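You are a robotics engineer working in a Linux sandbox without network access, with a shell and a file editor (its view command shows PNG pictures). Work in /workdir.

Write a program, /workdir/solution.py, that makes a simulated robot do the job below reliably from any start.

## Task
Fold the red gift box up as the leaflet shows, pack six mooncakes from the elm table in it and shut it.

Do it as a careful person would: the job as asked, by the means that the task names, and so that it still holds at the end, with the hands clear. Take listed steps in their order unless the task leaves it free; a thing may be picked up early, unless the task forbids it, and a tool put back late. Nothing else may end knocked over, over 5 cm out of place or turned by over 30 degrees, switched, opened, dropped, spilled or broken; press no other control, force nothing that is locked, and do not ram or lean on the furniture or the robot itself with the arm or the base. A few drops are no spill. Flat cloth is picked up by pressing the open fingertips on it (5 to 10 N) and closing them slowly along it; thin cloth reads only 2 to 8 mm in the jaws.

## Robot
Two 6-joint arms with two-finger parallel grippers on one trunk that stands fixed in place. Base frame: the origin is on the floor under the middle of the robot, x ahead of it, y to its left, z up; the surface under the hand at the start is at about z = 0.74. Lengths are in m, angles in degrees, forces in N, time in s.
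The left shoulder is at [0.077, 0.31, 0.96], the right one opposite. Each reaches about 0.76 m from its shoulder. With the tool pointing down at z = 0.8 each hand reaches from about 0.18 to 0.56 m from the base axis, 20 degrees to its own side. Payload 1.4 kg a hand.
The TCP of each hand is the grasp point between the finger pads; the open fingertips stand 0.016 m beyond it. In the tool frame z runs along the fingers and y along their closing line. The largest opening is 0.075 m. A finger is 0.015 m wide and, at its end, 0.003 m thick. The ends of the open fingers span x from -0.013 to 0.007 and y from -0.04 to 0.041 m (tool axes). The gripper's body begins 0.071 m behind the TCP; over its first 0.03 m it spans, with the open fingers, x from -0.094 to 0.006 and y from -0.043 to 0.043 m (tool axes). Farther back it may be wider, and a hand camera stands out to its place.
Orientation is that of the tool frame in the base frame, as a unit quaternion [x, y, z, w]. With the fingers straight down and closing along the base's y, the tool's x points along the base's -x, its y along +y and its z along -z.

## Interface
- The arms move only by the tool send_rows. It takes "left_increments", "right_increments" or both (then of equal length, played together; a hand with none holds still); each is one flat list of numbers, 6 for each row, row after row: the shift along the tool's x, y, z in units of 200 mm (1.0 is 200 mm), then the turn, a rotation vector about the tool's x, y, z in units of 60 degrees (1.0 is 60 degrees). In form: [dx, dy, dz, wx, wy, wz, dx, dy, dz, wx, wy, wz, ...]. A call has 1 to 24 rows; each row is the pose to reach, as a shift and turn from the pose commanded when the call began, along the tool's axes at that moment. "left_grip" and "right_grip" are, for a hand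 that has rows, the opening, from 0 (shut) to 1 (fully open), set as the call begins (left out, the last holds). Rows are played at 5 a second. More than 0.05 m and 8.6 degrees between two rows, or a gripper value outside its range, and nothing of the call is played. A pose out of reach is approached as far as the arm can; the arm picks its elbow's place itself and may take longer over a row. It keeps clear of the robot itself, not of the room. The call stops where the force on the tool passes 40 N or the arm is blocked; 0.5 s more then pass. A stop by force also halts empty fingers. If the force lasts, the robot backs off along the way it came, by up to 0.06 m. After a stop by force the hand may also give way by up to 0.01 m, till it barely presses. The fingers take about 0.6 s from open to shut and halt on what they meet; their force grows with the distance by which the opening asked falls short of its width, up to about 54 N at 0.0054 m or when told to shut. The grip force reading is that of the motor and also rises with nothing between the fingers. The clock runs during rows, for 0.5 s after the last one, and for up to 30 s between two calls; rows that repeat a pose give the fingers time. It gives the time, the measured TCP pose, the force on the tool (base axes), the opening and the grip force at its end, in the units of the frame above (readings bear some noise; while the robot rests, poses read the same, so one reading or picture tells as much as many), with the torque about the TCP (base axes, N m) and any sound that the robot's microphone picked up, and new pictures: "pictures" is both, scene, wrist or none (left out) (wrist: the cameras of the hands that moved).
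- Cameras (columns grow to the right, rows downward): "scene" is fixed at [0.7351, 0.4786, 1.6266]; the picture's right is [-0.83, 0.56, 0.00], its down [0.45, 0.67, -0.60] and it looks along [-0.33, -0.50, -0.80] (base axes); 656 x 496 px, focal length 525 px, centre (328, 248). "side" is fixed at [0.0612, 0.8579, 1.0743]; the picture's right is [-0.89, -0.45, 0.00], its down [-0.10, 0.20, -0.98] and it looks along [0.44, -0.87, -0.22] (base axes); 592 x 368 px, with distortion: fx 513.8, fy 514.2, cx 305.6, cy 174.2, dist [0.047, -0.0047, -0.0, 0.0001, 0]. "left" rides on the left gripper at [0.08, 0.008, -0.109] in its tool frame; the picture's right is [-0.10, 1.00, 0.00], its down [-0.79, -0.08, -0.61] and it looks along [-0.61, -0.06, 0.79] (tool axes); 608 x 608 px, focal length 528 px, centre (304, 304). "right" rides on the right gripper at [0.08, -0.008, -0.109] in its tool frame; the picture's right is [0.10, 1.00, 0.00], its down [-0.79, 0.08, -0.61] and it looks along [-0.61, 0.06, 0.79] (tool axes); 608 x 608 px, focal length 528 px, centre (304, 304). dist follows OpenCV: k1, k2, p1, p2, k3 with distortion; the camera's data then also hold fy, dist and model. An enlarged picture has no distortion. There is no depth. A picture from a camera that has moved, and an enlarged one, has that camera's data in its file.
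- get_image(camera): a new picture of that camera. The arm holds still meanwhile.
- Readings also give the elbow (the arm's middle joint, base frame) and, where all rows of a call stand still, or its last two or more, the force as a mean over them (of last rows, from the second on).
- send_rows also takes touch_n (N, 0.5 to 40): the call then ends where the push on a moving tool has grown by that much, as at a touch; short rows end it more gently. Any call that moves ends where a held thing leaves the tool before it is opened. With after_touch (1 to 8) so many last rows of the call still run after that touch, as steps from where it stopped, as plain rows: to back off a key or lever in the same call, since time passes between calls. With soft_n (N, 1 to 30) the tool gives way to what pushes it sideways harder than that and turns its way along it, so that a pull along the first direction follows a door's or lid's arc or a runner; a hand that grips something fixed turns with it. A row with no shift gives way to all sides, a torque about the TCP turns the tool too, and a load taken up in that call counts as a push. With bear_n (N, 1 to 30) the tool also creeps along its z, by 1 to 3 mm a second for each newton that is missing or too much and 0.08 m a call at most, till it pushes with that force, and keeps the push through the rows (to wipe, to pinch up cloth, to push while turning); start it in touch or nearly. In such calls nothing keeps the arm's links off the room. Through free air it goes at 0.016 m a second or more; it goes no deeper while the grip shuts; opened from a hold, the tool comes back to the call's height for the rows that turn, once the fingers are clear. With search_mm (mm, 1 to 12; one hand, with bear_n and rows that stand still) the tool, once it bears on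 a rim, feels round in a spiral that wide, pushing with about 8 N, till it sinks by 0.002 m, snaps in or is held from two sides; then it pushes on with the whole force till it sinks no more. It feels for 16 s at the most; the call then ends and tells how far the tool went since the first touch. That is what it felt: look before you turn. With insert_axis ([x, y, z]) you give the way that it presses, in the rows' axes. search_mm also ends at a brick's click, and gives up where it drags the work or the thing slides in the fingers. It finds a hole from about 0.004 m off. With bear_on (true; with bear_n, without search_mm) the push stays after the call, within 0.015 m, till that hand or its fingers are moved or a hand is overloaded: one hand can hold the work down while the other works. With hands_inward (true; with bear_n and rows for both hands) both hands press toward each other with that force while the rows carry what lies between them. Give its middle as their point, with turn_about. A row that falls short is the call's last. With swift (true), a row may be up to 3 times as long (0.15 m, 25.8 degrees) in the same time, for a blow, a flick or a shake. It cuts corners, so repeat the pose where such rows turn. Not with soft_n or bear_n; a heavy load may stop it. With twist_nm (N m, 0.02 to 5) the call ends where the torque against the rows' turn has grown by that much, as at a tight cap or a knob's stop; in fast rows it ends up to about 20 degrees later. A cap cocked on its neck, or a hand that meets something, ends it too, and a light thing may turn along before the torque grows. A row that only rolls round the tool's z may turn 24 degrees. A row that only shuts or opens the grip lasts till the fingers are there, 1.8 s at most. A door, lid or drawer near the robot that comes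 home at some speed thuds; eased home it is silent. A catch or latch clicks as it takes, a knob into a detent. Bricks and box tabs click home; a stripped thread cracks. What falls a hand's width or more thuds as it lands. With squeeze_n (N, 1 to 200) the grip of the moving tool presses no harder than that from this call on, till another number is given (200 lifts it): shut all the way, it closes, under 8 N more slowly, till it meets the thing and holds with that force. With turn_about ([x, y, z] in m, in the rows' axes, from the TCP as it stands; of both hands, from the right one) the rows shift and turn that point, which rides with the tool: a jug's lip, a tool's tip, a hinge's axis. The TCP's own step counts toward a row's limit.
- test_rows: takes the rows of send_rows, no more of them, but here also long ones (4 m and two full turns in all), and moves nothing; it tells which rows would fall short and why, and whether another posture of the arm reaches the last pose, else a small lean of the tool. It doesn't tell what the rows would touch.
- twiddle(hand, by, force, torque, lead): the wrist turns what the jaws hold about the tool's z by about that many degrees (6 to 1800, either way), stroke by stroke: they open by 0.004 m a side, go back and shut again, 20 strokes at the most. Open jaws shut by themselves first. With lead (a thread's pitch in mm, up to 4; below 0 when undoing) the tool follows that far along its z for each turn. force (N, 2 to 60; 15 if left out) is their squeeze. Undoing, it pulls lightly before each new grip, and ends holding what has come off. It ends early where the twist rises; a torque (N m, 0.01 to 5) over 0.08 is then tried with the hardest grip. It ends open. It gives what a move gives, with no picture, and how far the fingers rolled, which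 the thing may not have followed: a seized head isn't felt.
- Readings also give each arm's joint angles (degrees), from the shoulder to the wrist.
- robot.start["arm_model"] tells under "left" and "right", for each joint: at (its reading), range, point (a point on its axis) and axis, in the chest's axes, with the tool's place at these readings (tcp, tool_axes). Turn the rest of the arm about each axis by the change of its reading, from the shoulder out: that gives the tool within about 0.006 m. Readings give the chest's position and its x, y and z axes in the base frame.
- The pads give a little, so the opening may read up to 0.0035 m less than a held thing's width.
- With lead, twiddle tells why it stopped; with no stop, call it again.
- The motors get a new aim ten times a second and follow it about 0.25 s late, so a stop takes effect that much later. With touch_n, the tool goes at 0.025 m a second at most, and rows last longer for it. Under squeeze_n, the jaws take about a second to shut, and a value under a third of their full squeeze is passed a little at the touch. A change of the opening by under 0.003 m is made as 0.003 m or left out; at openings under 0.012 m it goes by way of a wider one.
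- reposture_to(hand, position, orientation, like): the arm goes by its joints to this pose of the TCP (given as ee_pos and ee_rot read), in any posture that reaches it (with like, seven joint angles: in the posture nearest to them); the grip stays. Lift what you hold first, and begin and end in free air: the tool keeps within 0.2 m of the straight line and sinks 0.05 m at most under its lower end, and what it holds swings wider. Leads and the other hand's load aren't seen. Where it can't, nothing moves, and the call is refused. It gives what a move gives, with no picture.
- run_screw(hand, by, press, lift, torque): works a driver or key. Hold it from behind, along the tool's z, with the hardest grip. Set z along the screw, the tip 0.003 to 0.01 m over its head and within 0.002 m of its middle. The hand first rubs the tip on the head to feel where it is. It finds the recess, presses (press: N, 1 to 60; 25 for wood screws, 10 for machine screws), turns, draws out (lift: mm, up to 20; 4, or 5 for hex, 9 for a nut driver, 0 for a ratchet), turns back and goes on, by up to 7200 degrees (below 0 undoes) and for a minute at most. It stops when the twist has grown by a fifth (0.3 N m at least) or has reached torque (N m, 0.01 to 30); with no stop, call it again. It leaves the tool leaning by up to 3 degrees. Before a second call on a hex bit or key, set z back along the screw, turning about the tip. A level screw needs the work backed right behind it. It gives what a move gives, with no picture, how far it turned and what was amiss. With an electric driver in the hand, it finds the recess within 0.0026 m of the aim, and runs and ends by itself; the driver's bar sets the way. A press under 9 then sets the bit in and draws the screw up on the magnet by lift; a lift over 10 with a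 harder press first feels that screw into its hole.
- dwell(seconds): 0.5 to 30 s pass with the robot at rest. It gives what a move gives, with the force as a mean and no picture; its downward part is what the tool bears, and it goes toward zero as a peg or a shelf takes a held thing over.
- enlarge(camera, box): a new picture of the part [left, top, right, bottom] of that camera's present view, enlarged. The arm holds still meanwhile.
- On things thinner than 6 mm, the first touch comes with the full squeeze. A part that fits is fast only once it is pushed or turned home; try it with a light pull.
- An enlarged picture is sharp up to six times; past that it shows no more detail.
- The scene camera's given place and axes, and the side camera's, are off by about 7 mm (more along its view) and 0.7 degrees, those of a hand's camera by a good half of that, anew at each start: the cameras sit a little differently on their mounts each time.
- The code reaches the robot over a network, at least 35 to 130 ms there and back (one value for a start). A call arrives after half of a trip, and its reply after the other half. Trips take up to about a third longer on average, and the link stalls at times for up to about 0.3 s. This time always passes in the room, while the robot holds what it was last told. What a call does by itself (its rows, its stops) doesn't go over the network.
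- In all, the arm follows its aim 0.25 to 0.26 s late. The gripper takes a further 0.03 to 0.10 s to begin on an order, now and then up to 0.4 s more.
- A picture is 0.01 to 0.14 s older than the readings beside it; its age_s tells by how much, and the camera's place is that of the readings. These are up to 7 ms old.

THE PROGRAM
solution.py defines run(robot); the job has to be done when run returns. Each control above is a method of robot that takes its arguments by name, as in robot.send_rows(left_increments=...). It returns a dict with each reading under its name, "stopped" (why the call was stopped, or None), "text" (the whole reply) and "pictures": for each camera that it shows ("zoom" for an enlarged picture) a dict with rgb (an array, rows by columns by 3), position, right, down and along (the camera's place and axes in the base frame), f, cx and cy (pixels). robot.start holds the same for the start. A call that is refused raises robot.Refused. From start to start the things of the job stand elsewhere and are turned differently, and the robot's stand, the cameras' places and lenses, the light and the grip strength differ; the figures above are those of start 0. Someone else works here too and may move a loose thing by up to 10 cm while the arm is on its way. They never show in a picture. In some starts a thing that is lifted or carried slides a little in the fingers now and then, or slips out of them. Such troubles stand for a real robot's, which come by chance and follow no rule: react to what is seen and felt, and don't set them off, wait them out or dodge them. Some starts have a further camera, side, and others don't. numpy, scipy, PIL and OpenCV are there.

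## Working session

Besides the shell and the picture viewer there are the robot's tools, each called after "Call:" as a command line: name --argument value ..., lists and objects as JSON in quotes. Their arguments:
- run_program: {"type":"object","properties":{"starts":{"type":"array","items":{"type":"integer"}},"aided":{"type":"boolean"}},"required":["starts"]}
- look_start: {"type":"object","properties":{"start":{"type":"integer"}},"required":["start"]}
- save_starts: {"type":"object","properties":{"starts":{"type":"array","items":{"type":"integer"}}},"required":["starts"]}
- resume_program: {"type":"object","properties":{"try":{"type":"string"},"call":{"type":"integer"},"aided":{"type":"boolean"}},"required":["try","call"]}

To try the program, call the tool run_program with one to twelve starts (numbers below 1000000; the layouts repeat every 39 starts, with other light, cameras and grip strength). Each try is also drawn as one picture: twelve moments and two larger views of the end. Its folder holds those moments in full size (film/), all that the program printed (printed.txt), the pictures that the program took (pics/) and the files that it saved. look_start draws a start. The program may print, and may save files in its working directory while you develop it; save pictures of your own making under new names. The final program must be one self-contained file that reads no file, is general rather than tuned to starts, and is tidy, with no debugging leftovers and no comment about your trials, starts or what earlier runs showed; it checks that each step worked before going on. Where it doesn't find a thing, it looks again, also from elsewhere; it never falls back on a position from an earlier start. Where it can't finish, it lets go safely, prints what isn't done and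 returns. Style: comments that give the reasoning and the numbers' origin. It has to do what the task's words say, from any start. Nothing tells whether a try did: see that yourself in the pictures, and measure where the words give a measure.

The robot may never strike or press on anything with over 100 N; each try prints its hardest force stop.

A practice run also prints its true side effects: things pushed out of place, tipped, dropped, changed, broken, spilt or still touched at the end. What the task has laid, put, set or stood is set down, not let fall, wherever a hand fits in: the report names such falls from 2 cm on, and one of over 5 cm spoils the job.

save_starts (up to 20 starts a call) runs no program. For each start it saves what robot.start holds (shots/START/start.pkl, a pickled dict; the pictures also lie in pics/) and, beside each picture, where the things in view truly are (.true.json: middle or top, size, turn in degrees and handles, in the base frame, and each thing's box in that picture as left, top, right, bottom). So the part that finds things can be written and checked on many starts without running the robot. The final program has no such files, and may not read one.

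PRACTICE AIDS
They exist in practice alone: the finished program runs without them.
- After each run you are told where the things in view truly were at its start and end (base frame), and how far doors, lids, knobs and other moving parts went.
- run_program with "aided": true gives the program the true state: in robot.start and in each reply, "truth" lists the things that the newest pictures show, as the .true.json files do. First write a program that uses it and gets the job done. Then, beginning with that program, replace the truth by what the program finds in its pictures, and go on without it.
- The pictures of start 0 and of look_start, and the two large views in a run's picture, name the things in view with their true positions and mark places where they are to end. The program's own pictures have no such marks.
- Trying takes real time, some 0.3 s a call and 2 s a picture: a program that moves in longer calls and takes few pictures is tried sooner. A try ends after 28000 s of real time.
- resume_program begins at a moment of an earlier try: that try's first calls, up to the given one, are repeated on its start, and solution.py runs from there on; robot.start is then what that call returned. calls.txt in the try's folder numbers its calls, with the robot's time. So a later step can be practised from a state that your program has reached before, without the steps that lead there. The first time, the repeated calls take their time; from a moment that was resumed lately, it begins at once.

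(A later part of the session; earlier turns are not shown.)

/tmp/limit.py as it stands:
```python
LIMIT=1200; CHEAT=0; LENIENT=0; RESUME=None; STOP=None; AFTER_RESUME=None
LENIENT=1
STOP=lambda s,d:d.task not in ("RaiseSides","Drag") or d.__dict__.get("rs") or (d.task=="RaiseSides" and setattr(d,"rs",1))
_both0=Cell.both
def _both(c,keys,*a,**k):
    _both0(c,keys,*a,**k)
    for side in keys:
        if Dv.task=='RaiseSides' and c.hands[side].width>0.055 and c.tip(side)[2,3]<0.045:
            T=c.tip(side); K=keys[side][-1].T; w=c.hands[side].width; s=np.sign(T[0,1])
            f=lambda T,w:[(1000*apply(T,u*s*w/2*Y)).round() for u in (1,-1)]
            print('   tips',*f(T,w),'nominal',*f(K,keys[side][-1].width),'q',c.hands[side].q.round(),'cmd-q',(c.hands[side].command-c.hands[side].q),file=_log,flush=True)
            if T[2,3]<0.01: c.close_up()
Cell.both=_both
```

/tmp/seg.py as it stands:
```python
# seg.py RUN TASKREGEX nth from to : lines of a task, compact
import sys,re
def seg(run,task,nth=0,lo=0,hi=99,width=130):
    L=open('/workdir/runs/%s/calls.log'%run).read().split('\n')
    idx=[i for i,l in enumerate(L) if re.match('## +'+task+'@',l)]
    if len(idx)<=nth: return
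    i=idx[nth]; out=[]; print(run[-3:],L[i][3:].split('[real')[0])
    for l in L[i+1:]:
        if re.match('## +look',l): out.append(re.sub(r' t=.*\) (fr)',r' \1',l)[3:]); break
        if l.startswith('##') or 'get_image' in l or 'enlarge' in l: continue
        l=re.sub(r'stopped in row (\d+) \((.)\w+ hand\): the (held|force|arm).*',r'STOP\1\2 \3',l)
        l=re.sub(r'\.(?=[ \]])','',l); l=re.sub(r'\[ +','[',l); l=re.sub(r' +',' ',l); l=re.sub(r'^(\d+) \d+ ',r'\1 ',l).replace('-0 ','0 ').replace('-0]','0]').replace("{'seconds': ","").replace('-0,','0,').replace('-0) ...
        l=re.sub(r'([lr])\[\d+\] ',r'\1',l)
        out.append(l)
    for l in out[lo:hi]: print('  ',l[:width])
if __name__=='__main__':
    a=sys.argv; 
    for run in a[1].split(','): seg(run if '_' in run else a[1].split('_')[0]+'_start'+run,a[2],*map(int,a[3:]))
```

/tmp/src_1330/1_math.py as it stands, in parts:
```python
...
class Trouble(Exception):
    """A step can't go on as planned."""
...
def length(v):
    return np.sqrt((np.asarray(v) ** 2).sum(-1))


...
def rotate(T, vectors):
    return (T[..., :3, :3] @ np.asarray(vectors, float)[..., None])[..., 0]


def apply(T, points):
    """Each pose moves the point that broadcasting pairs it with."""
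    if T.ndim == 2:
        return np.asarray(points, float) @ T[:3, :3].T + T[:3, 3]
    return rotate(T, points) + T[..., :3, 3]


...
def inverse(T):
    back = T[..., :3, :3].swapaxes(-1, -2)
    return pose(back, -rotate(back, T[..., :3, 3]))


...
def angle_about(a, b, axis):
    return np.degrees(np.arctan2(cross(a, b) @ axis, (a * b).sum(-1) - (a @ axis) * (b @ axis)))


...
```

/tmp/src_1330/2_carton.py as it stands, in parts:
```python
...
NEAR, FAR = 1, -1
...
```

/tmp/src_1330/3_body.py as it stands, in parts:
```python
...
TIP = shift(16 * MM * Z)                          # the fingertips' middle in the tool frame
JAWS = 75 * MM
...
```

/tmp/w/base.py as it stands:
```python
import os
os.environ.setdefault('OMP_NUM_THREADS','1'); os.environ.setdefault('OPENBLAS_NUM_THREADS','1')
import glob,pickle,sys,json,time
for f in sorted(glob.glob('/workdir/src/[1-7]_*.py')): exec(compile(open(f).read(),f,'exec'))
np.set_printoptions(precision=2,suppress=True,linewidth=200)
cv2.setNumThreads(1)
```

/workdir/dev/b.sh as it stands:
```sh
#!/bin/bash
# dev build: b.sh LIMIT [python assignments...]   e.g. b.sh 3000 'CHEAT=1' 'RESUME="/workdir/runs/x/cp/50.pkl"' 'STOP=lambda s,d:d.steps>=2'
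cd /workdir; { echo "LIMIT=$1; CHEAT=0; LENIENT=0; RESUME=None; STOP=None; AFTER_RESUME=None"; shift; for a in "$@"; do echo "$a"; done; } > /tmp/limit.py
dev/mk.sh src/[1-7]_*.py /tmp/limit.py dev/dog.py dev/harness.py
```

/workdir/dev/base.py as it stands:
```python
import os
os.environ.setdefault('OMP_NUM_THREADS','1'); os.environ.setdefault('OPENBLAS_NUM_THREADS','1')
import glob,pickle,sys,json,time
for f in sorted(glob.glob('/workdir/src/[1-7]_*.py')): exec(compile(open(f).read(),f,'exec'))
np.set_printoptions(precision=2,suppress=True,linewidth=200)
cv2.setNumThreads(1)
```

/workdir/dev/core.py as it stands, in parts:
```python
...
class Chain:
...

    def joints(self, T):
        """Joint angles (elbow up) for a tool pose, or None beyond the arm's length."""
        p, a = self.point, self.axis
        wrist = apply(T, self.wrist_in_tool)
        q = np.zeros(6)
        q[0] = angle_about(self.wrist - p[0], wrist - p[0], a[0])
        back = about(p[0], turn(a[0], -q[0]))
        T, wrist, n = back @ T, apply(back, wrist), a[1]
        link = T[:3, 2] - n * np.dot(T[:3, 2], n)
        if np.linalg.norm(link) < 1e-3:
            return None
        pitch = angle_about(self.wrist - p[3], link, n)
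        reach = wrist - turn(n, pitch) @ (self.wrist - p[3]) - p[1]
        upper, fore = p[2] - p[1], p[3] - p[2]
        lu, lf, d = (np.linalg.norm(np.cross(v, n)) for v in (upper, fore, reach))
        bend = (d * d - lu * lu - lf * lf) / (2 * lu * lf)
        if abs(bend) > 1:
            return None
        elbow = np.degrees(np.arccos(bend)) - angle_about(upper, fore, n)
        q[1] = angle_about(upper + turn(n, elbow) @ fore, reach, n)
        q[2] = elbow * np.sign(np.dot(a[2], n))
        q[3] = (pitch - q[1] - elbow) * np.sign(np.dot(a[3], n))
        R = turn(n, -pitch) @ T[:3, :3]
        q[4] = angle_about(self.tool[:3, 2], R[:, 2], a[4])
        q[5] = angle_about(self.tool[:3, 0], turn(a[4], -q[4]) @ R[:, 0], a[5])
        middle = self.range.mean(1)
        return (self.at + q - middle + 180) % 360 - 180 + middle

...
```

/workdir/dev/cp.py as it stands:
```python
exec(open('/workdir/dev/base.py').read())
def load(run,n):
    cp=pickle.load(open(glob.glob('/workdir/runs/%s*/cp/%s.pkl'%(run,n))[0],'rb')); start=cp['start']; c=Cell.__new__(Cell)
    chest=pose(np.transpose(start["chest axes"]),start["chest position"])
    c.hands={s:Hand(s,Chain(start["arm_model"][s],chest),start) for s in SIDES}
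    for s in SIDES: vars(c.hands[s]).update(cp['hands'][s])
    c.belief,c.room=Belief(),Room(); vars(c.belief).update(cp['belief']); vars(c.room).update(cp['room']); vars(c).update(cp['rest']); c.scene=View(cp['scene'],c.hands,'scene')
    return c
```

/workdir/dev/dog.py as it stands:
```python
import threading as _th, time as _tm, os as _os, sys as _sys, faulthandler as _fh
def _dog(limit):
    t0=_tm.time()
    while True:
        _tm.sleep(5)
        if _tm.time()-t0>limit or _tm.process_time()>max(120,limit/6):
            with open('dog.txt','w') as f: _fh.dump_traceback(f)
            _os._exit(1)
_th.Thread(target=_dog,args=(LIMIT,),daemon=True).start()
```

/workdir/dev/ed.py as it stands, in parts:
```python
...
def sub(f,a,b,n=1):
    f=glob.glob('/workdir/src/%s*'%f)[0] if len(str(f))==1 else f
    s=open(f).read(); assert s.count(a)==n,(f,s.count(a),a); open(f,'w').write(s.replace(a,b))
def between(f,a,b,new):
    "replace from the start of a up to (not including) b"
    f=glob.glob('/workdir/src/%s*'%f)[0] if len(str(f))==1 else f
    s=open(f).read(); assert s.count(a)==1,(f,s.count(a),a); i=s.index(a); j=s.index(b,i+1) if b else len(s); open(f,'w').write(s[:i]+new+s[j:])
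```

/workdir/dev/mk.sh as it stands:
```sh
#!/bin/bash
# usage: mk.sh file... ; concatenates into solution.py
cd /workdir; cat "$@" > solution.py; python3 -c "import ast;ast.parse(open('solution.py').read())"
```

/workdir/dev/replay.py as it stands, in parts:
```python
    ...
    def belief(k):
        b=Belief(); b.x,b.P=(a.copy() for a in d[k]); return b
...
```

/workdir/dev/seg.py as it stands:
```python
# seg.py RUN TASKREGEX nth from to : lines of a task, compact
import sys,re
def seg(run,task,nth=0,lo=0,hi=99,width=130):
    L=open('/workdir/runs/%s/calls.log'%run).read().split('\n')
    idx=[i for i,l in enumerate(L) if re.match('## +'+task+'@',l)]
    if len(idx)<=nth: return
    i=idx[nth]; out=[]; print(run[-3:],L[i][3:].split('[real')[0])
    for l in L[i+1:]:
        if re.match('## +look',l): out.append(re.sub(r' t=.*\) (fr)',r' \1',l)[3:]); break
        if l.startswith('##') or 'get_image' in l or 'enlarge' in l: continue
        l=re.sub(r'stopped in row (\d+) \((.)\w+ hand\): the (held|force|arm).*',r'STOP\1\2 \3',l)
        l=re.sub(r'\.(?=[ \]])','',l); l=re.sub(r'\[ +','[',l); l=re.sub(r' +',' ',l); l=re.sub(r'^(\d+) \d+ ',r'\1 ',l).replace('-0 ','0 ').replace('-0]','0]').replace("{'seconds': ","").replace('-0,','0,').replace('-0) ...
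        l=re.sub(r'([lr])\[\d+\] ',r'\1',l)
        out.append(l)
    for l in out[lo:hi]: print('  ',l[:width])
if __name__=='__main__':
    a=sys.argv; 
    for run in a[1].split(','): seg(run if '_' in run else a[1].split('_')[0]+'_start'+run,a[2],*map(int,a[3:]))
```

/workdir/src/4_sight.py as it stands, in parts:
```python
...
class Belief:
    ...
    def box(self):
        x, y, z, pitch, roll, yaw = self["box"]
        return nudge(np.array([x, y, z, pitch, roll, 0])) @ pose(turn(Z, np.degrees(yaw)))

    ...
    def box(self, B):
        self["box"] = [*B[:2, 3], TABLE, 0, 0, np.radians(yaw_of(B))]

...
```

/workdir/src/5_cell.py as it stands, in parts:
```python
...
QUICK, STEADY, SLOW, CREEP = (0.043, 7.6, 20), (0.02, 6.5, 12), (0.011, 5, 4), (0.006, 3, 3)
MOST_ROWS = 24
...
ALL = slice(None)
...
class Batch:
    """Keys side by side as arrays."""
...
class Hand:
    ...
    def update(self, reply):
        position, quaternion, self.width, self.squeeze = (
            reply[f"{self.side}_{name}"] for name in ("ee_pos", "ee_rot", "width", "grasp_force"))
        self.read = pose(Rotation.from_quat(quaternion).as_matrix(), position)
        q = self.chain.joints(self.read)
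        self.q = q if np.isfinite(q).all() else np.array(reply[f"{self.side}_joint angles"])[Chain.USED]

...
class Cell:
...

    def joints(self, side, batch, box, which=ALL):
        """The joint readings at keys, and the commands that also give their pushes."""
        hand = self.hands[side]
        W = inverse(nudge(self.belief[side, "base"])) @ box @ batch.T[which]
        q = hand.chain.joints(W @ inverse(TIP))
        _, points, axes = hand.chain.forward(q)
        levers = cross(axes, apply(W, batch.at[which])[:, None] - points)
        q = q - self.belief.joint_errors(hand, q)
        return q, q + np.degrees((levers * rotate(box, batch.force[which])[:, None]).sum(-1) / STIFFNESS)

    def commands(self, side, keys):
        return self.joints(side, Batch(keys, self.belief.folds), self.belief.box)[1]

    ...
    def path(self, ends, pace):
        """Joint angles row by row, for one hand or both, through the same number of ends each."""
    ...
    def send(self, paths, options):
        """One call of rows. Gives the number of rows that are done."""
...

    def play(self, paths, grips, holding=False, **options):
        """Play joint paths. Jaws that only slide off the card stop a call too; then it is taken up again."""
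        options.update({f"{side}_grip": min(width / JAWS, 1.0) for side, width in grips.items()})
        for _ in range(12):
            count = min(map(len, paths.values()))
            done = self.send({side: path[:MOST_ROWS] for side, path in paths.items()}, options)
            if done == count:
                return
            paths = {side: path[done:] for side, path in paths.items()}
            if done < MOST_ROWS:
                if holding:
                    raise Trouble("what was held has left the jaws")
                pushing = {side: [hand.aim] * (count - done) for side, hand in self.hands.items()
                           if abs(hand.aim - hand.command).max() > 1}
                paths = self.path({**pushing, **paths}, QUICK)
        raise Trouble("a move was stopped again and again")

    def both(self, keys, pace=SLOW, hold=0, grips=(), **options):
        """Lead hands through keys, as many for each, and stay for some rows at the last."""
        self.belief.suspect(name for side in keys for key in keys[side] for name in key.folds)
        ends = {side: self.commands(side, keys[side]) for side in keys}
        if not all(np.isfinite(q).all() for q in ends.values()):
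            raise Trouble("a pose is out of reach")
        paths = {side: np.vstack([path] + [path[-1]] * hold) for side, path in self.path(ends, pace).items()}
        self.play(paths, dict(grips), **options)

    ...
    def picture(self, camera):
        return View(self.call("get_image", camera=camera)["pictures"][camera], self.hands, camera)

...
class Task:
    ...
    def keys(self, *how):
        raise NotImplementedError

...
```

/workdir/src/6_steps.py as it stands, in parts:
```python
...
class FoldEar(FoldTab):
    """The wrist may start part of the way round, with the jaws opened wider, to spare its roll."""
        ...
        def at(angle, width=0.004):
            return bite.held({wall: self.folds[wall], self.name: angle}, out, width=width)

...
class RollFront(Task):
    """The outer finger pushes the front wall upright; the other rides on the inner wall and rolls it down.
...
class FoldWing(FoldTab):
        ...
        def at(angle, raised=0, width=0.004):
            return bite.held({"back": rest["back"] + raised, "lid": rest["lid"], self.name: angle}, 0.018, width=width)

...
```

```bash
cd /workdir; cat > /tmp/a.py <<'E'
exec(open('/workdir/dev/cp.py').read())
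np.set_printoptions(precision=0,suppress=True,linewidth=200)
c=load('107_start127',144)
t=FoldEar(c,('back ear',FAR))
print(c.hands['right'].chain.range.T)
print(c.joints('right',Batch(t.keys(147,12,1,0),c.belief.folds),c.belief.box)[0])
for n in (147,149):
    r=pickle.load(open('runs/107_start127/rec/%04d_glance.pkl'%n,'rb')); c.belief.x,c.belief.P=r['after']
    print(c.joints('right',Batch(t.keys(147,12,1,0),c.belief.folds),c.belief.box)[0][3:7],(c.belief.box[:3,3]*1000))
E
python3 /tmp/a.py; grep "beF@" runs/107_start127/out.txt
```

```text
[[-148.  -88.    2.  -88.    2. -118.]
 [ 173.  118.  175.   88.  178.  118.]]
[[ 26.  66.  36.  75.  79. -77.]
 [ 27.  68.  42.  66.  79. -76.]
 [ 27.  68.  42.  66.  79. -76.]
 [ 29.  59.  61.  49.  86. -21.]
 [ 32.  60.  58.  52.  97.  34.]
 [ 33.  75.  29.  76. 102.  89.]
 [ 31.  60.  60.  50.  96.  26.]
 [ 32.  54.  60.  56.  96.  27.]]
[[ 29.  60.  59.  51.  86. -21.]
 [ 32.  62.  56.  54.  97.  34.]
 [ 33.  79.  20.  82. 102.  89.]
 [ 31.  61.  57.  52.  95.  26.]] [419.  30. 740.]
[[ 29.  61.  56.  53.  85. -21.]
 [ 31.  63.  53.  56.  96.  34.]
 [ nan  nan  nan  nan  nan  nan]
 [ 31.  62.  55.  54.  95.  26.]] [419.  30. 740.]
beF@144 0.59 right (147, 12, 1, 0) (-0.135, 30, 60, 180)  [real 336 cpu 22]
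beF@158 0.47 right (147, 12, 1, 18) (-0.135, 15, 30, 180)  [real 359 cpu 23]
beF@184 0.84 right (147, 0, 1, 0) (-0.135, 30, 90, 180)  [real 396 cpu 26]
```

```bash
cd /workdir; python3 - <<'E'
import sys; sys.path.insert(0,'/workdir/dev')
from ed import *
sub(1,'''    def joints(self, T):
        """Joint angles (elbow up) for a tool pose; NaN beyond the arm's length."""''','''    def joints(self, T, beyond=0.0):
        """Joint angles (elbow up) for a tool pose; NaN if it lies more than so far beyond the arm's length."""''')
sub(1,'''        bend = (d * d - lu * lu - lf * lf) / (2 * lu * lf)
        elbow = np.degrees(np.arccos(np.where(abs(bend) <= 1, bend, np.nan))) - angle_about(upper, fore, n)
''','''        bend = np.where(d <= lu + lf + beyond, (d * d - lu * lu - lf * lf) / (2 * lu * lf), np.nan)
        elbow = np.degrees(np.arccos(np.clip(bend, -1, 0.995))) - angle_about(upper, fore, n)
''')
sub(5,'''    def joints(self, side, batch, box, which=ALL):''','''    def joints(self, side, batch, box, beyond=0.0):''')
sub(5,'''@ box @ batch.T[which]
        q = hand.chain.joints(W @ inverse(TIP))''','''@ box @ batch.T
        q = hand.chain.joints(W @ inverse(TIP), beyond)''')
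sub(5,'''apply(W, batch.at[which])[:, None]''','''apply(W, batch.at)[:, None]''')
sub(5,'''rotate(box, batch.force[which])[:, None]''','''rotate(box, batch.force)[:, None]''')
sub(5,'''        return self.joints(side, Batch(keys, self.belief.folds), self.belief.box)[1]''','''        """A key that was planned at the end of the arm's reach may slip a little past it with the next picture."""
        return self.joints(side, Batch(keys, self.belief.folds), self.belief.box, 0.01)[1]''')
between(5,'''    def play(self, paths, grips, holding=False, **options):''','''    def both(self, keys''','''    def play(self, paths, grips, holding=False, **options):
        """Play joint paths. Jaws that only slide off the card stop a call too; then it is taken up again."""
        before, grips, slips = {side: hand.q for side, hand in self.hands.items()}, dict(grips), 0
        for _ in range(12):
            count = min(map(len, paths.values()))
            options.update({f"{side}_grip": min(width / JAWS, 1.0) for side, width in grips.items()})
            done = self.send({side: path[:MOST_ROWS] for side, path in paths.items()}, options)
            if done == count:
                return
            paths = {side: path[done:] for side, path in paths.items()}
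            if done < MOST_ROWS:
                if holding:
                    raise Trouble("what was held has left the jaws")
                for side, hand in self.hands.items():
                    if side not in paths and abs(hand.aim - hand.command).max() > 1:
                        self.send(self.path({side: [before[side], hand.aim]}, STEADY), {})
                    elif side in paths and slips and hand.width > 0.01:
                        grips[side] = hand.width + 0.0035  # jaws that open aren't thought to hold anything
                paths, slips = self.path(paths, QUICK), slips + 1
        raise Trouble("a move was stopped again and again")

''')
sub(5,"self.play(paths, dict(grips), **options)","self.play(paths, grips, **options)")
E
grep -n "\.joints(" src/*.py dev/mock.py | cut -c1-160; sed -n '/    def play/,/def both/p' src/5_cell.py | tail -8; cat dev/ed.py
```

```text
src/5_cell.py:76:        q = self.chain.joints(self.read)
src/5_cell.py:155:        q = hand.chain.joints(W @ inverse(TIP), beyond)
src/5_cell.py:163:        return self.joints(side, Batch(keys, self.belief.folds), self.belief.box, 0.01)[1]
src/5_cell.py:353:        q = self.joints(side, batch, box)[0]
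src/5_cell.py:506:        q, command = cell.joints(side, batch, box)
src/6_steps.py:894:        q = cell.joints(side, batch, box)[0]
dev/mock.py:65:        q=c.joints(side,Batch(keys[side][-1:],c.belief.folds),c.belief.box)[0][0]
                    if side not in paths and abs(hand.aim - hand.command).max() > 1:
                        self.send(self.path({side: [before[side], hand.aim]}, STEADY), {})
                    elif side in paths and slips and hand.width > 0.01:
                        grips[side] = hand.width + 0.0035  # jaws that open aren't thought to hold anything
                paths, slips = self.path(paths, QUICK), slips + 1
        raise Trouble("a move was stopped again and again")

    def both(self, keys, pace=SLOW, hold=0, grips=(), **options):
import glob
def sub(f,a,b,n=1):
    f=glob.glob('/workdir/src/%s*'%f)[0] if len(str(f))==1 else f
    s=open(f).read(); assert s.count(a)==n,(f,s.count(a),a); open(f,'w').write(s.replace(a,b))
def between(f,a,b,new):
    "replace from the start of a up to (not including) b"
    f=glob.glob('/workdir/src/%s*'%f)[0] if len(str(f))==1 else f
    s=open(f).read(); assert s.count(a)==1,(f,s.count(a),a); i=s.index(a); j=s.index(b,i+1) if b else len(s); open(f,'w').write(s[:i]+new+s[j:])
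```

```bash
cd /workdir; python3 - <<'E'
import sys; sys.path.insert(0,'/workdir/dev')
from ed import *
sub(5,"elif side in paths and slips and hand.width > 0.01:","elif side in paths and slips and grips.get(side, hand.width) > 0.01:")
E
grep -n "^205 \|^204 \|^206 " runs/107_start133/calls.txt | cut -c1-120; sed -n 1,3p runs/107_start133/calls.txt | cut -c1-150; dev/b.sh 2500 'LENIENT=1' 'STOP=lambda s,d:d.steps>=1' 'RESUME=("107_start133",205)'
```

```text
204:204 426.0 s get_image
205:205 426.1 s get_image
206:206 430.4 s send_rows
1 3.1 s send_rows
2 3.2 s get_image
3 3.3 s get_image
```

Call:
resume_program --try "107_start133" --call 205 --aided true

```text
start 133: the program ran to its end; ended at 590 s after 95 calls; force stops 0; side effects: none; picture: runs/123_start133/film.png
truly, at the start (base frame, m): red gift box middle [0.449, 0.01, 0.741], turned -178.0 degrees; mooncake middle [0.597, -0.35, 0.753], turned 14.0 degrees; red gift box inside top [0.449, 0.008, 0.743], turned -178.0 degrees; mooncake middle [0.338, 0.263, 0.753], turned -91.0 degrees; mooncake middle [0.365, -0.337, 0.753], turned -57.0 degrees; mooncake middle [0.44, 0.312, 0.753], turned -58.0 degrees; mooncake middle [0.471, -0.345, 0.753], turned -37.0 degrees; mooncake middle [0.465, 0.223, 0.753], turned 0.0 degrees; red gift box right lid wing middle [0.348, -0.181, 0.741], turned to 0.0 degrees (shut 90.0, open 0.0); red gift box right front ear middle [0.328, 0.102, 0.741], turned to 0.0 degrees (shut 90.0, open 0.0); red gift box right back ear middle [0.335, -0.088, 0.741], turned to 0.0 degrees (shut 90.0, open 0.0); red gift box inner wall middle [0.443, 0.152, 0.741], turned to 0.0 degrees (shut 90.0, open 0.0); red gift box wall top middle [0.444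, 0.129, 0.741], turned to -0.0 degrees (shut 90.0, open 0.0); red gift box lid middle [0.456, -0.174, 0.741], turned to 0.0 degrees (shut 90.0, open 0.0); red gift box front wall middle [0.445, 0.105, 0.741], turned to -0.0 degrees (shut 90.0, open 0.0); red gift box back wall middle [0.452, -0.085, 0.741], turned to -0.0 degrees (shut 90.0, open 0.0)
truly, at the end (base frame, m): red gift box middle [0.402, 0.008, 0.742], turned 173.0 degrees; mooncake middle [0.597, -0.35, 0.753], turned 14.0 degrees; red gift box inside top [0.402, 0.006, 0.743], turned 173.0 degrees; mooncake middle [0.338, 0.263, 0.753], turned -91.0 degrees; mooncake middle [0.365, -0.337, 0.753], turned -57.0 degrees; mooncake middle [0.44, 0.312, 0.753], turned -58.0 degrees; mooncake middle [0.471, -0.345, 0.753], turned -37.0 degrees; mooncake middle [0.467, 0.225, 0.753], turned 2.0 degrees; red gift box right lid wing middle [0.273, -0.164, 0.742], turned to 0.1 degrees (shut 90.0, open 0.0); red gift box lid flap middle [0.369, -0.259, 0.742], turned to 0.1 degrees (shut 90.0, open 0.0); red gift box lid middle [0.38, -0.175, 0.742], turned to -0.0 degrees (shut 90.0, open 0.0); red gift box right front ear middle [0.34, 0.089, 0.763], turned to 86.6 degrees (shut 90.0, open 0.0); red gift box wall top middle [0.414, 0.105, 0.777], turned to 59.9 degrees (shut 90.0, open 0.0); red gift box right back ear middle [0.32, -0.054, 0.763], turned to 86.4 degrees (shut 90.0, open 0.0); red gift box inner wall middle [0.412, 0.084, 0.783], turned to 58.6 degrees (shut 90.0, open 0.0); red gift box front wall middle [0.413, 0.094, 0.758], turned to 52.4 degrees (shut 90.0, open 0.0)
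truly, parts that move: red gift box right lid wing turns from 90 (shut) to 0 (open) degrees: 0 at the start, 0 to 0.1 on the way, 0.1 at the end; red gift box right front ear turns from 90 (shut) to 0 (open) degrees: 0 at the start, -20.4 to 146.7 on the way, 86.6 at the end; red gift box right back ear turns from 90 (shut) to 0 (open) degrees: 0 at the start, -20.9 to 146.5 on the way, 86.4 at the end; red gift box inner wall turns from 90 (shut) to 0 (open) degrees: 0 at the start, 0 to 111.1 on the way, 58.6 at the end; red gift box wall top turns from 90 (shut) to 0 (open) degrees: -0 at the start, -0.2 to 115.4 on the way, 59.9 at the end; red gift box lid turns from 90 (shut) to 0 (open) degrees: 0 at the start, -1.7 to 5.7 on the way, -0 at the end; red gift box front wall turns from 90 (shut) to 0 (open) degrees: -0 at the start, -2.7 to 91.4 on the way, 52.4 at the end; red gift box back wall turns from 90 (shut) to 0 (open) degrees: -0 at the start, -7.3 to 17.2 on the way, 0 at the end
RollFront: the tabs haven't clicked
```

```bash
cd /workdir; python3 dev/seg.py 123_start133 RollFront 0 0 95 130
```

```text
133 RollFront@205 0.52 left (20, -1) (0.058, 42, 270, 0)  
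   206 l[-1 -150 87] w44.8 F[2 0 0] r[3 56 79] w60.1 F[1 0 0] B(0,-2,0) ri67 beN86 beF85 fr19 feN87 sN83 
   208 r[4 61 4] w59.9 F[2 0 17] B(-1,-1,0) 
   210 l[-2 -126 33] w44.8 F[0 -1 0] B(-1,-2,0) in2 ri70 fr26 feF87 
   211 l[1 -62 47] w44.9 F[0 -7 2] B(-1,-2,0) ri65 fr91 feN100 feF94 
   212 l[1 -58 44] w44.9 F[0 -6 1] B(-1,-2,0) ri68 
   213 l[1 -58 42] w42.4 F[1 -7 3] B(-1,-2,0) ri70 in3 
   214 l[1 -55 38] w42.1 F[1 -7 5] B(-1,-2,0) ri83 in6 
   215 l[1 -57 36] w37.8 F[0 -6 5] B(-1,-2,0) ri87 
   216 l[1 -55 33] w37.5 F[1 -7 6] B(-1,-2,0) ri94 in10 feN98 
   217 l[1 -56 32] w35.4 F[1 -6 7] B(-1,-2,0) ri98 
   218 l[1 -56 30] w34.9 F[2 -7 11] B(-1,-2,0) in16 feN96 
   219 l[1 -58 27] w31.5 F[3 -7 13] B(-1,-2,0) in24 
   220 l[2 -58 24] w31.4 F[0 -4 11] B(-1,-2,0) in30 feN94 
   221 l[1 -58 19] w31.2 F[0 -4 9] B(-1,-2,0) in37 
   222 l[-3 -62 21] w28.0 F[0 0 0] B(-4,-3,0) in42 feF92 STOP2l held
   223 r[2 63 4] w59.9 F[2 1 19] B(-3,-2,-1) feN92 
   224 l[-6 -63 21] w28.0 F[-1 0 0] B(-7,-3,-1) feF90 STOP1l held
   225 r[1 64 4] w59.9 F[0 1 18] B(-6,-2,-1) feN90 
   226 l[-2 -59 18] w30.2 F[-2 -3 7] B(-6,-2,-1) in41 
   227 l[-3 -60 18] w28.1 F[-1 -4 6] B(-6,-2,-1) in44 
   228 l[-6 -63 16] w27.9 F[1 0 0] B(-8,-4,-1) in48 STOP3l held
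   229 r[1 66 3] w59.9 F[-2 0 19] B(-8,-3,-1) 
   230 l[-4 -61 12] w27.9 F[-1 -4 8] B(-8,-3,-1) in51 
   231 l[-3 -61 8] w27.9 F[-1 -2 7] B(-8,-3,-1) in53 
   232 l[-4 -61 7] w27.7 F[0 -1 4] B(-8,-3,-1) 
   233 l[-4 -62 7] w25.5 F[0 -4 5] B(-7,-3,-1) in57 
   234 l[-4 -63 7] w24.9 F[-1 -2 3] B(-7,-3,-1) in59 fr89 
   235 l[-4 -65 7] w21.6 F[-1 -3 3] B(-7,-3,-1) in76 ri85 
   236 l[-4 -65 7] w21.3 F[0 -3 3] B(-7,-3,-1) 
   237 l[-4 -65 7] w21.1 F[0 -3 2] B(-7,-3,-1) 
   238 l[-4 -65 7] w21.1 F[-1 -3 3] B(-7,-3,-1) 
   239 l[-4 -65 7] w21.0 F[0 -4 3] B(-7,-3,-1) 
   240 l[-4 -66 8] w20.2 F[-1 1 1] B(-7,-2,-1) in80 
   241 l[-6 -71 8] w12.7 F[0 0 1] B(-7,-3,-1) in105 ri71 STOP2l held
   242 r[-1 66 4] w59.8 F[-1 0 16] B(-7,-3,-1) 
   243 l[1 -71 6] w12.7 F[-1 0 1] B(-7,-3,-1) 
   244 l[1 -71 7] w12.7 F[0 1 0] B(-7,-3,-1) 
   245 l[1 -72 6] w9.1 F[0 -1 1] B(-7,-3,-1) in109 
   246 l[1 -72 6] w14.1 F[0 0 1] B(-7,-3,-1) 
   247 l[1 -71 25] w14.1 F[0 0 -1] B(-7,-3,-1) 
   248 l[2 -72 25] w8.8 F[-1 -1 0] B(-7,-3,-1) in110 
   249 l[1 -71 25] w14.3 F[0 1 1] B(-7,-3,-1) ri75 in93 
   250 l[2 -71 25] w14.3 F[0 0 0] B(-7,-3,-1) 
   251 l[1 -71 25] w13.9 F[0 0 0] B(-7,-3,-1) 
   252 l[3 -71 24] w13.9 F[-1 0 5] B(-7,-3,-1) 
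   253 l[3 -71 23] w14.0 F[-2 1 8] B(-7,-3,-1) 
   254 l[6 -72 19] w14.4 F[-2 0 13] B(-7,-3,-1) 
   255 l[7 -71 15] w14.7 F[-3 1 16] B(-7,-3,-1) 
   256 l[3 -70 17] w14.7 F[0 0 3] B(-7,-3,-1) 
   257 l[3 -70 17] w14.6 F[-1 0 2] B(-7,-3,-1) 
   258 l[3 -70 17] w14.7 F[1 -2 8] B(-7,-3,-1) 
   259 l[3 -72 17] w9.0 F[2 -1 6] B(-7,-2,-1) in110 ri70 
   260 l[3 -72 17] w13.9 F[0 0 -1] B(-7,-3,-1) in108 
   261 l[4 -71 25] w13.9 F[-1 0 0] B(-7,-3,-1) 
   262 l[4 -72 25] w8.8 F[-2 0 0] B(-7,-3,-1) in111 
   263 l[4 -71 25] w14.1 F[0 1 0] B(-7,-3,-1) ri75 in93 
   264 l[4 -71 25] w14.1 F[0 0 0] B(-7,-3,-1) 
   265 l[4 -71 26] w12.6 F[0 0 0] B(-7,-3,-1) ri72 in99 
   266 l[5 -72 24] w12.6 F[1 -1 6] B(-7,-3,-1) 
   267 l[6 -72 23] w12.6 F[0 0 10] B(-7,-3,-1) 
   268 l[8 -72 19] w13.0 F[-1 0 14] B(-7,-3,-1) 
   269 l[10 -72 10] w14.1 F[-4 1 12] B(-7,-3,-1) 
   270 l[7 -70 12] w14.1 F[1 0 1] B(-7,-3,-1) 
   271 l[8 -69 11] w16.0 F[0 -1 1] B(-7,-3,-1) in93 ri76 
   272 l[7 -69 11] w16.0 F[2 -2 5] B(-7,-3,-1) 
   273 l[8 -72 11] w8.7 F[0 0 5] B(-7,-2,-1) in110 ri70 
   274 l[7 -73 11] w13.7 F[0 -1 0] B(-7,-3,-1) in108 
   275 l[3 -71 24] w13.7 F[0 1 -1] B(-7,-3,-1) 
   276 l[3 -72 24] w8.8 F[0 -1 0] B(-7,-3,-1) in111 
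   277 l[3 -71 25] w14.3 F[-2 0 0] B(-7,-3,-1) ri75 in94 
   278 l[3 -71 25] w14.3 F[0 0 0] B(-7,-3,-1) 
   279 l[3 -72 25] w11.6 F[-1 0 0] B(-7,-3,-1) ri71 in103 
   280 l[4 -72 24] w11.6 F[0 -1 5] B(-7,-3,-1) 
   281 l[5 -72 22] w11.8 F[-1 -1 9] B(-7,-3,-1) 
   282 l[7 -72 18] w11.9 F[-1 0 12] B(-7,-3,-1) 
   283 l[9 -72 11] w12.6 F[-4 1 13] B(-7,-3,-1) 
   284 l[5 -71 12] w12.5 F[2 -1 0] B(-7,-3,-1) 
   285 l[10 -71 10] w14.6 F[1 -1 1] B(-7,-3,-1) 
   286 l[4 -70 25] w25.5 F[0 0 0] B(-7,-3,-1) 
   287 l[18 -70 74] w25.5 F[-1 1 0] B(-7,-3,-1) 
   288 l[4 -69 60] w0.0 F[1 0 0] B(-7,-3,-1) 
   289 l[24 -65 19] w0.0 F[-3 3 4] B(-7,-3,-1) sN88 
   290 dwell 1} fr89 ri71 in103 sN88 feN90 beN86 beF85
   291 l[2 -66 72] w0.0 F[1 1 -2] B(-7,-3,-1) 
   292 r[4 62 68] w60.1 F[1 0 -1] B(-6,-3,-1) in59 ri60 fr52 feN87 feF87 
   293 l[2 -64 73] w23.9 F[-1 0 1] B(-6,-3,-1) 
   294 l[25 -65 125] w23.9 F[-2 2 -1] B(-6,-3,-1) 
   295 r[7 64 66] w68.0 F[0 1 0] B(-6,-3,-1) 
   296 r[7 104 108] w68.0 F[-1 0 -1] B(-6,-3,-1) 
   297 l[158 -229 244] w75.0 F[-1 -1 0] r[106 266 245] w75.0 F[0 0 1] B(-6,-3,-1) 
     look@300 fr52 ri60 in59 sN87 sF87 feN87 feF87 beN86 beF85 | err(-1,1,-0.2) ri+38 in-47 fr+8 VISION FAIL cakes 6+0
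```

```bash
cd /workdir; python3 - <<'E'
import re,glob
for f in sorted(glob.glob('runs/10[037]_start*/calls.log')):
    L=[l.rstrip() for l in open(f)]
    for i,l in enumerate(L):
        if l.startswith('## RollFront@'):
            n0=int(re.search(r'@(\d+)',l)[1]); out=[]
            st={}
            prev=[x for x in L[:i] if x.startswith('##   look')][-1]
            for x in L[i+1:]:
                if x.startswith('##   look'): break
                if x.startswith('##'): continue
                for k,v in re.findall(r'\b(ri|in)(-?\d+)',x): st[k]=v
                if 'click' in x:
                    m=re.search(r'l\[\d+\] \[([^\]]*)\] w([\d.]+) F\[([^\]]*)\]',x)
                    out.append('+%d z%s w%s Fz%s %s ri%s in%s'%(int(x.split()[0])-n0,m[1].split()[-1],m[2],m[3].split()[-1],x.count('click'),st.get('ri'),st.get('in')) if m else x[:50])
            print(f[5:17],re.search(r'left (\(.*?\))',l)[1],' '.join(re.findall(r'\b(?:ri|in|sN|sF)-?\d+',prev.split('|')[0])),'|',out)
E
```

```text
100_start63/ (20, -1) ri67 sN87 sF90 | ['+45 z7. w13.9 Fz0. 2 ri81 in98']
100_start64/ (0, -1) ri66 sN85 sF89 | ['+34 z19. w9.2 Fz10. 2 ri81 in100']
100_start65/ (0, -1) ri67 sN86 sF88 | []
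100_start65/ (20, -1) ri18 in103 sN86 sF88 | []
100_start65/ (20, -1) ri30 in81 sN86 sF88 | []
100_start65/ (20, -1) ri30 in81 sN86 sF88 | []
100_start65/ (0, -1) ri30 in81 sN86 sF88 | []
100_start67/ (0, -1) ri68 sN85 sF86 | ['+28 z4. w14.1 Fz-1. 2 ri81 in98']
100_start68/ (0, -1) ri68 sN86 sF87 | ['+24 z4. w12.9 Fz1. 2 ri82 in97']
100_start70/ (20, -1) ri67 sN86 sF87 | ['+27 z6. w13.8 Fz1. 2 ri81 in98']
100_start72/ (0, -1) ri67 sN87 sF88 | ['+28 z4. w13.2 Fz-1. 2 ri81 in98']
100_start76/ (20, -1) ri67 sN86 sF87 | ['+31 z22. w9.2 Fz8. 2 ri80 in100']
100_start77/ (0, -1) ri66 sN86 sF86 | ['+23 z4. w12.9 Fz0. 2 ri81 in98']
100_start92/ (20, -1) ri66 sN84 sF88 | ['+35 z17. w9.1 Fz18. 2 ri80 in100']
103_start117 (0, -1) ri67 sN86 sF83 | ['+30 z4. w14.0 Fz-0. 2 ri81 in98']
103_start118 (0, -1) ri67 sN87 sF88 | ['+37 z18. w9.0 Fz15. 2 ri80 in100']
103_start119 (20, -1) ri68 sN86 sF87 | []
103_start119 (0, -1) ri70 in107 sN88 sF87 | ['+28 z21. w13.7 Fz-0. 2 ri80 in98']
103_start120 (20, -1) ri67 sN87 sF86 | ['+37 z24. w9.2 Fz10. 2 ri80 in100']
103_start121 (0, -1) ri66 sN86 sF88 | ['+29 z4. w14.0 Fz1. 2 ri81 in98']
103_start122 (0, -1) ri67 sN84 sF86 | ['+57 z17. w13.8 Fz1. 2 ri81 in98']
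103_start123 (0, -1) ri67 sN88 sF81 | []
103_start123 (0, -1) ri68 in25 sN88 sF81 | ['+52 z21. w14.0 Fz0. 2 ri81 in98']
103_start124 (20, -1) ri68 sN86 sF88 | ['+32 z6. w12.7 Fz0. 2 ri82 in97']
103_start64/ (20, -1) ri67 sN86 sF88 | []
103_start64/ (0, -1) ri70 in107 sN88 sF89 | []
103_start64/ (0, -1) ri60 in60 sN88 sF89 | ['+32 z20. w9.2 Fz9. 2 ri80 in100']
103_start65/ (20, -1) ri67 sN86 sF87 | ['+53 z22. w13.6 Fz-0. 2 ri81 in98']
107_start125 (20, -1) ri66 sN86 sF87 | ['+27 z6. w12.9 Fz0. 2 ri81 in98']
107_start126 (20, -1) ri66 sN85 sF87 | ['+63 z5. w13.8 Fz1. 2 ri81 in98']
107_start127 (20, -1) ri67 sN82 sF88 | ['+46 z5. w13.9 Fz0. 2 ri81 in98']
107_start128 (20, -1) ri66 sN83 sF87 | ['+39 z22. w9.3 Fz9. 2 ri79 in101']
107_start129 (20, -1) ri66 sN85 sF88 | ['+32 z24. w13.8 Fz-2. 2 ri80 in98']
107_start130 (20, -1) ri68 sN86 sF87 | ['+34 z7. w13.8 Fz-0. 2 ri81 in98']
107_start131 (20, -1) ri62 sN86 sF88 | ['+36 z18. w9.4 Fz9. 2 ri80 in100']
107_start132 (0, -1) ri67 sN86 sF87 | ['+27 z6. w12.9 Fz-1. 2 ri81 in98']
107_start133 (20, -1) ri67 sN83 sF87 | []
107_start133 (20, -1) ri59 in61 sN88 sF87 | []
107_start133 (20, -1) ri60 in59 sN87 sF88 | []
107_start133 (0, -1) ri60 in61 sN88 sF88 | ['+47 z22. w9.4 Fz11. 2 ri81 in100']
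107_start134 (20, -1) ri67 sN83 sF87 | []
107_start134 (20, -1) ri68 in17 sN86 sF87 | ['+45 z6. w13.9 Fz0. 2 ri81 in98']
```

```bash
cd /workdir; python3 dev/seg.py 107_start133 RollFront 3 14 60 130; cat src/2_carton.py | sed -n 1,60p
```

```text
133 RollFront@486 0.48 left (0, -1) (0.058, 30, 270, 180)  
   503 l[2 -62 3] w26.7 F[1 -4 3] B(-2,0,0) in77 ri77 
   504 l[2 -62 3] w26.7 F[1 -4 4] B(-2,0,0) 
   505 l[1 -62 4] w26.7 F[-2 0 -1] B(-2,0,0) 
   506 l[2 -63 3] w24.9 F[1 -2 2] B(-2,0,0) in79 fr89 feN91 
   507 l[1 -64 3] w24.4 F[0 0 1] B(-2,0,0) 
   508 l[2 -67 4] w18.3 F[0 0 0] B(-2,0,0) in88 STOP2l held
   509 l[2 -66 4] w18.3 F[1 -2 1] r[-2 60 3] w59.8 F[-3 0 17] B(-2,0,0) 
   510 l[1 -68 4] w18.2 F[-1 1 1] B(-2,0,0) 
   511 l[1 -71 4] w12.7 F[1 0 0] B(-2,0,0) in108 ri70 STOP2l held
   512 l[0 -71 4] w12.7 F[0 0 1] r[-4 59 3] w59.8 F[-2 -1 17] B(-2,1,0) 
   513 l[0 -71 4] w12.7 F[-1 0 1] B(-2,1,0) 
   514 l[0 -71 4] w8.8 F[0 0 1] B(-2,1,0) 
   515 l[1 -71 4] w13.9 F[-1 0 0] B(-2,1,0) 
   516 l[0 -71 24] w13.9 F[0 1 -1] B(-2,1,0) 
   517 l[0 -71 24] w8.7 F[1 0 0] B(-2,1,0) in111 
   518 l[0 -70 24] w14.1 F[0 0 0] B(-2,1,0) ri74 in94 
   519 l[0 -70 24] w14.1 F[0 -1 -1] B(-2,1,0) 
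   520 l[0 -70 25] w11.8 F[1 -1 0] B(-2,1,0) ri71 in102 
   521 l[0 -71 24] w11.8 F[1 0 5] B(-2,1,0) 
   522 l[0 -71 23] w11.8 F[0 0 9] B(-2,1,0) 
   523 l[0 -70 20] w12.0 F[0 0 13] B(-2,1,0) 
   524 l[-1 -71 8] w13.4 F[0 1 13] B(-2,1,0) 
   525 l[-1 -70 9] w13.4 F[1 0 -1] B(-2,1,0) 
   526 l[-2 -70 9] w14.4 F[1 -1 1] B(-2,1,0) 
   527 l[-2 -70 8] w14.4 F[-1 1 1] B(-2,1,0) 
   528 l[-2 -71 8] w8.5 F[1 -1 1] B(-2,1,0) in109 
   529 l[-1 -70 7] w13.6 F[0 -1 1] B(-2,1,0) 
   530 l[0 -72 24] w13.6 F[-3 0 -2] B(-2,1,0) 
   531 l[1 -71 24] w9.2 F[0 -1 1] B(-2,1,0) 
   532 l[0 -71 23] w9.2 F[-1 0 4] B(-2,1,0) ri75 in105 
   533 l[0 -72 22] w9.4 F[-1 1 11] B(-2,1,0) ri81 in100 click, click
   534 l[-1 -72 23] w9.4 F[-1 1 1] B(-2,1,0) 
   535 l[0 -72 23] w14.4 F[0 1 0] B(-2,1,0) in98 
   536 l[1 -72 24] w26.5 F[1 0 0] B(-2,1,0) 
   537 l[1 -72 73] w26.5 F[1 -1 0] B(-2,1,0) 
   538 r[5 61 64] w60.1 F[3 0 0] B(-1,1,0) 
   539 l[99 -234 240] w75.0 F[-1 1 1] r[168 260 242] w75.0 F[0 -2 -1] B(-1,1,0) 
     look@542 fr89 ri81 in98 sN88 sF88 feN90 feF90 beN84 beF85 | err(2,1,-0.3)   cakes 6+0


# ------------------------------------------------------------------------------------------------
# The carton. Box frame: the origin is on the table under the middle of the floor panel, y points
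# to the lid, z up; +x is the "near" side. The outlines are the die line in mm, measured on
# pictures of the flat blank. Creases lie in the card's middle plane.

CARD = 2.7 * MM
NEAR, FAR = 1, -1
CAKE_RADIUS, CAKE_HEIGHT = 24 * MM, 26 * MM
# The cakes' tops when packed: 10 mm between them, and room along the walls for the wings and the flap.
SPOTS = [np.array([x, y, CARD + CAKE_HEIGHT]) for x, y in MM * grid((-58, 0, 58), (34, -23))]


def die_line():
    """name: (parent, point on the crease, axis that folds the panel up, outline anticlockwise)."""
    def mirrored(*half):
        return list(half) + [(-x, y) for x, y in half[::-1]]

    panels = {
        "floor": (None, (0, 0), X, mirrored((96.4, -74.1), (96.4, 74.2))),
        "front": ("floor", (0, -74.1), -X, mirrored((97.9, -115.2), (97.9, -74.1))),
        "rim": ("front", (0, -115.2), -X, mirrored((94.1, -121.9), (94.1, -115.2))),
        "inner": ("rim", (0, -121.9), -X, mirrored((90.9, -162), (94.1, -121.9))),
        "back": ("floor", (0, 74.2), X, mirrored((96.4, 74.2), (96.4, 115.2))),
        "lid": ("back", (0, 115.2), X, mirrored((92.5, 115.2), (92.5, 253.1))),
        "flap": ("lid", (0, 253.1), X, mirrored((87, 253.1), (75.5, 285.6))),
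    }
    halves = {
        "side": ("floor", (96.4, 0), -Y, [(96.4, -70.7), (137.5, -70.7), (137.5, 70.7), (96.4, 70.7)]),
        "front ear": ("side", (118, -70.7), -X,
                      [(100, -70.7), (100, -124.8), (125.7, -124.8), (135.6, -104.8), (135.6, -70.7)]),
        "back ear": ("side", (118, 70.7), X,
                     [(100, 70.7), (135.6, 70.7), (135.6, 98.9), (125.6, 118.8), (100, 118.8)]),
        "wing": ("lid", (92.2, 184), -Y, [(92.2, 121.1), (96.9, 122.1), (101.9, 124.4), (110.7, 132.9),
                                          (117.9, 143.5), (125, 157.4), (125, 233.5), (92.2, 245.9)]),
    }
    for (name, (parent, (x, y), axis, outline)), s in itertools.product(halves.items(), (NEAR, FAR)):
        panels[name, s] = ((parent, s) if parent in halves else parent, (s * x, y), axis * [1, s, 1],
                           [(s * a, b) for a, b in outline[::s]])
    return {name: (parent, np.array([x * MM, y * MM, CARD / 2]), axis, np.array(outline) * MM)
            for name, (parent, (x, y), axis, outline) in panels.items()}


def lineage(name):
    """The creases between a panel and the floor, its own first."""
    return [] if name == "floor" else [name] + lineage(PANELS[name][0])


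def borders(outline):
    """The corners of an outline, each with the step to the next and that edge's outward normal."""
    steps = np.roll(outline, -1, 0) - outline
    return outline, steps, unit(steps[:, ::-1] * [1, -1])


def half_planes(outline):
    """An outline as eight half planes (normal x, normal y, offset)."""
    corners, _, normals = borders(outline)
    return np.resize(np.column_stack([normals, (normals * corners).sum(1)]), (8, 3))
```

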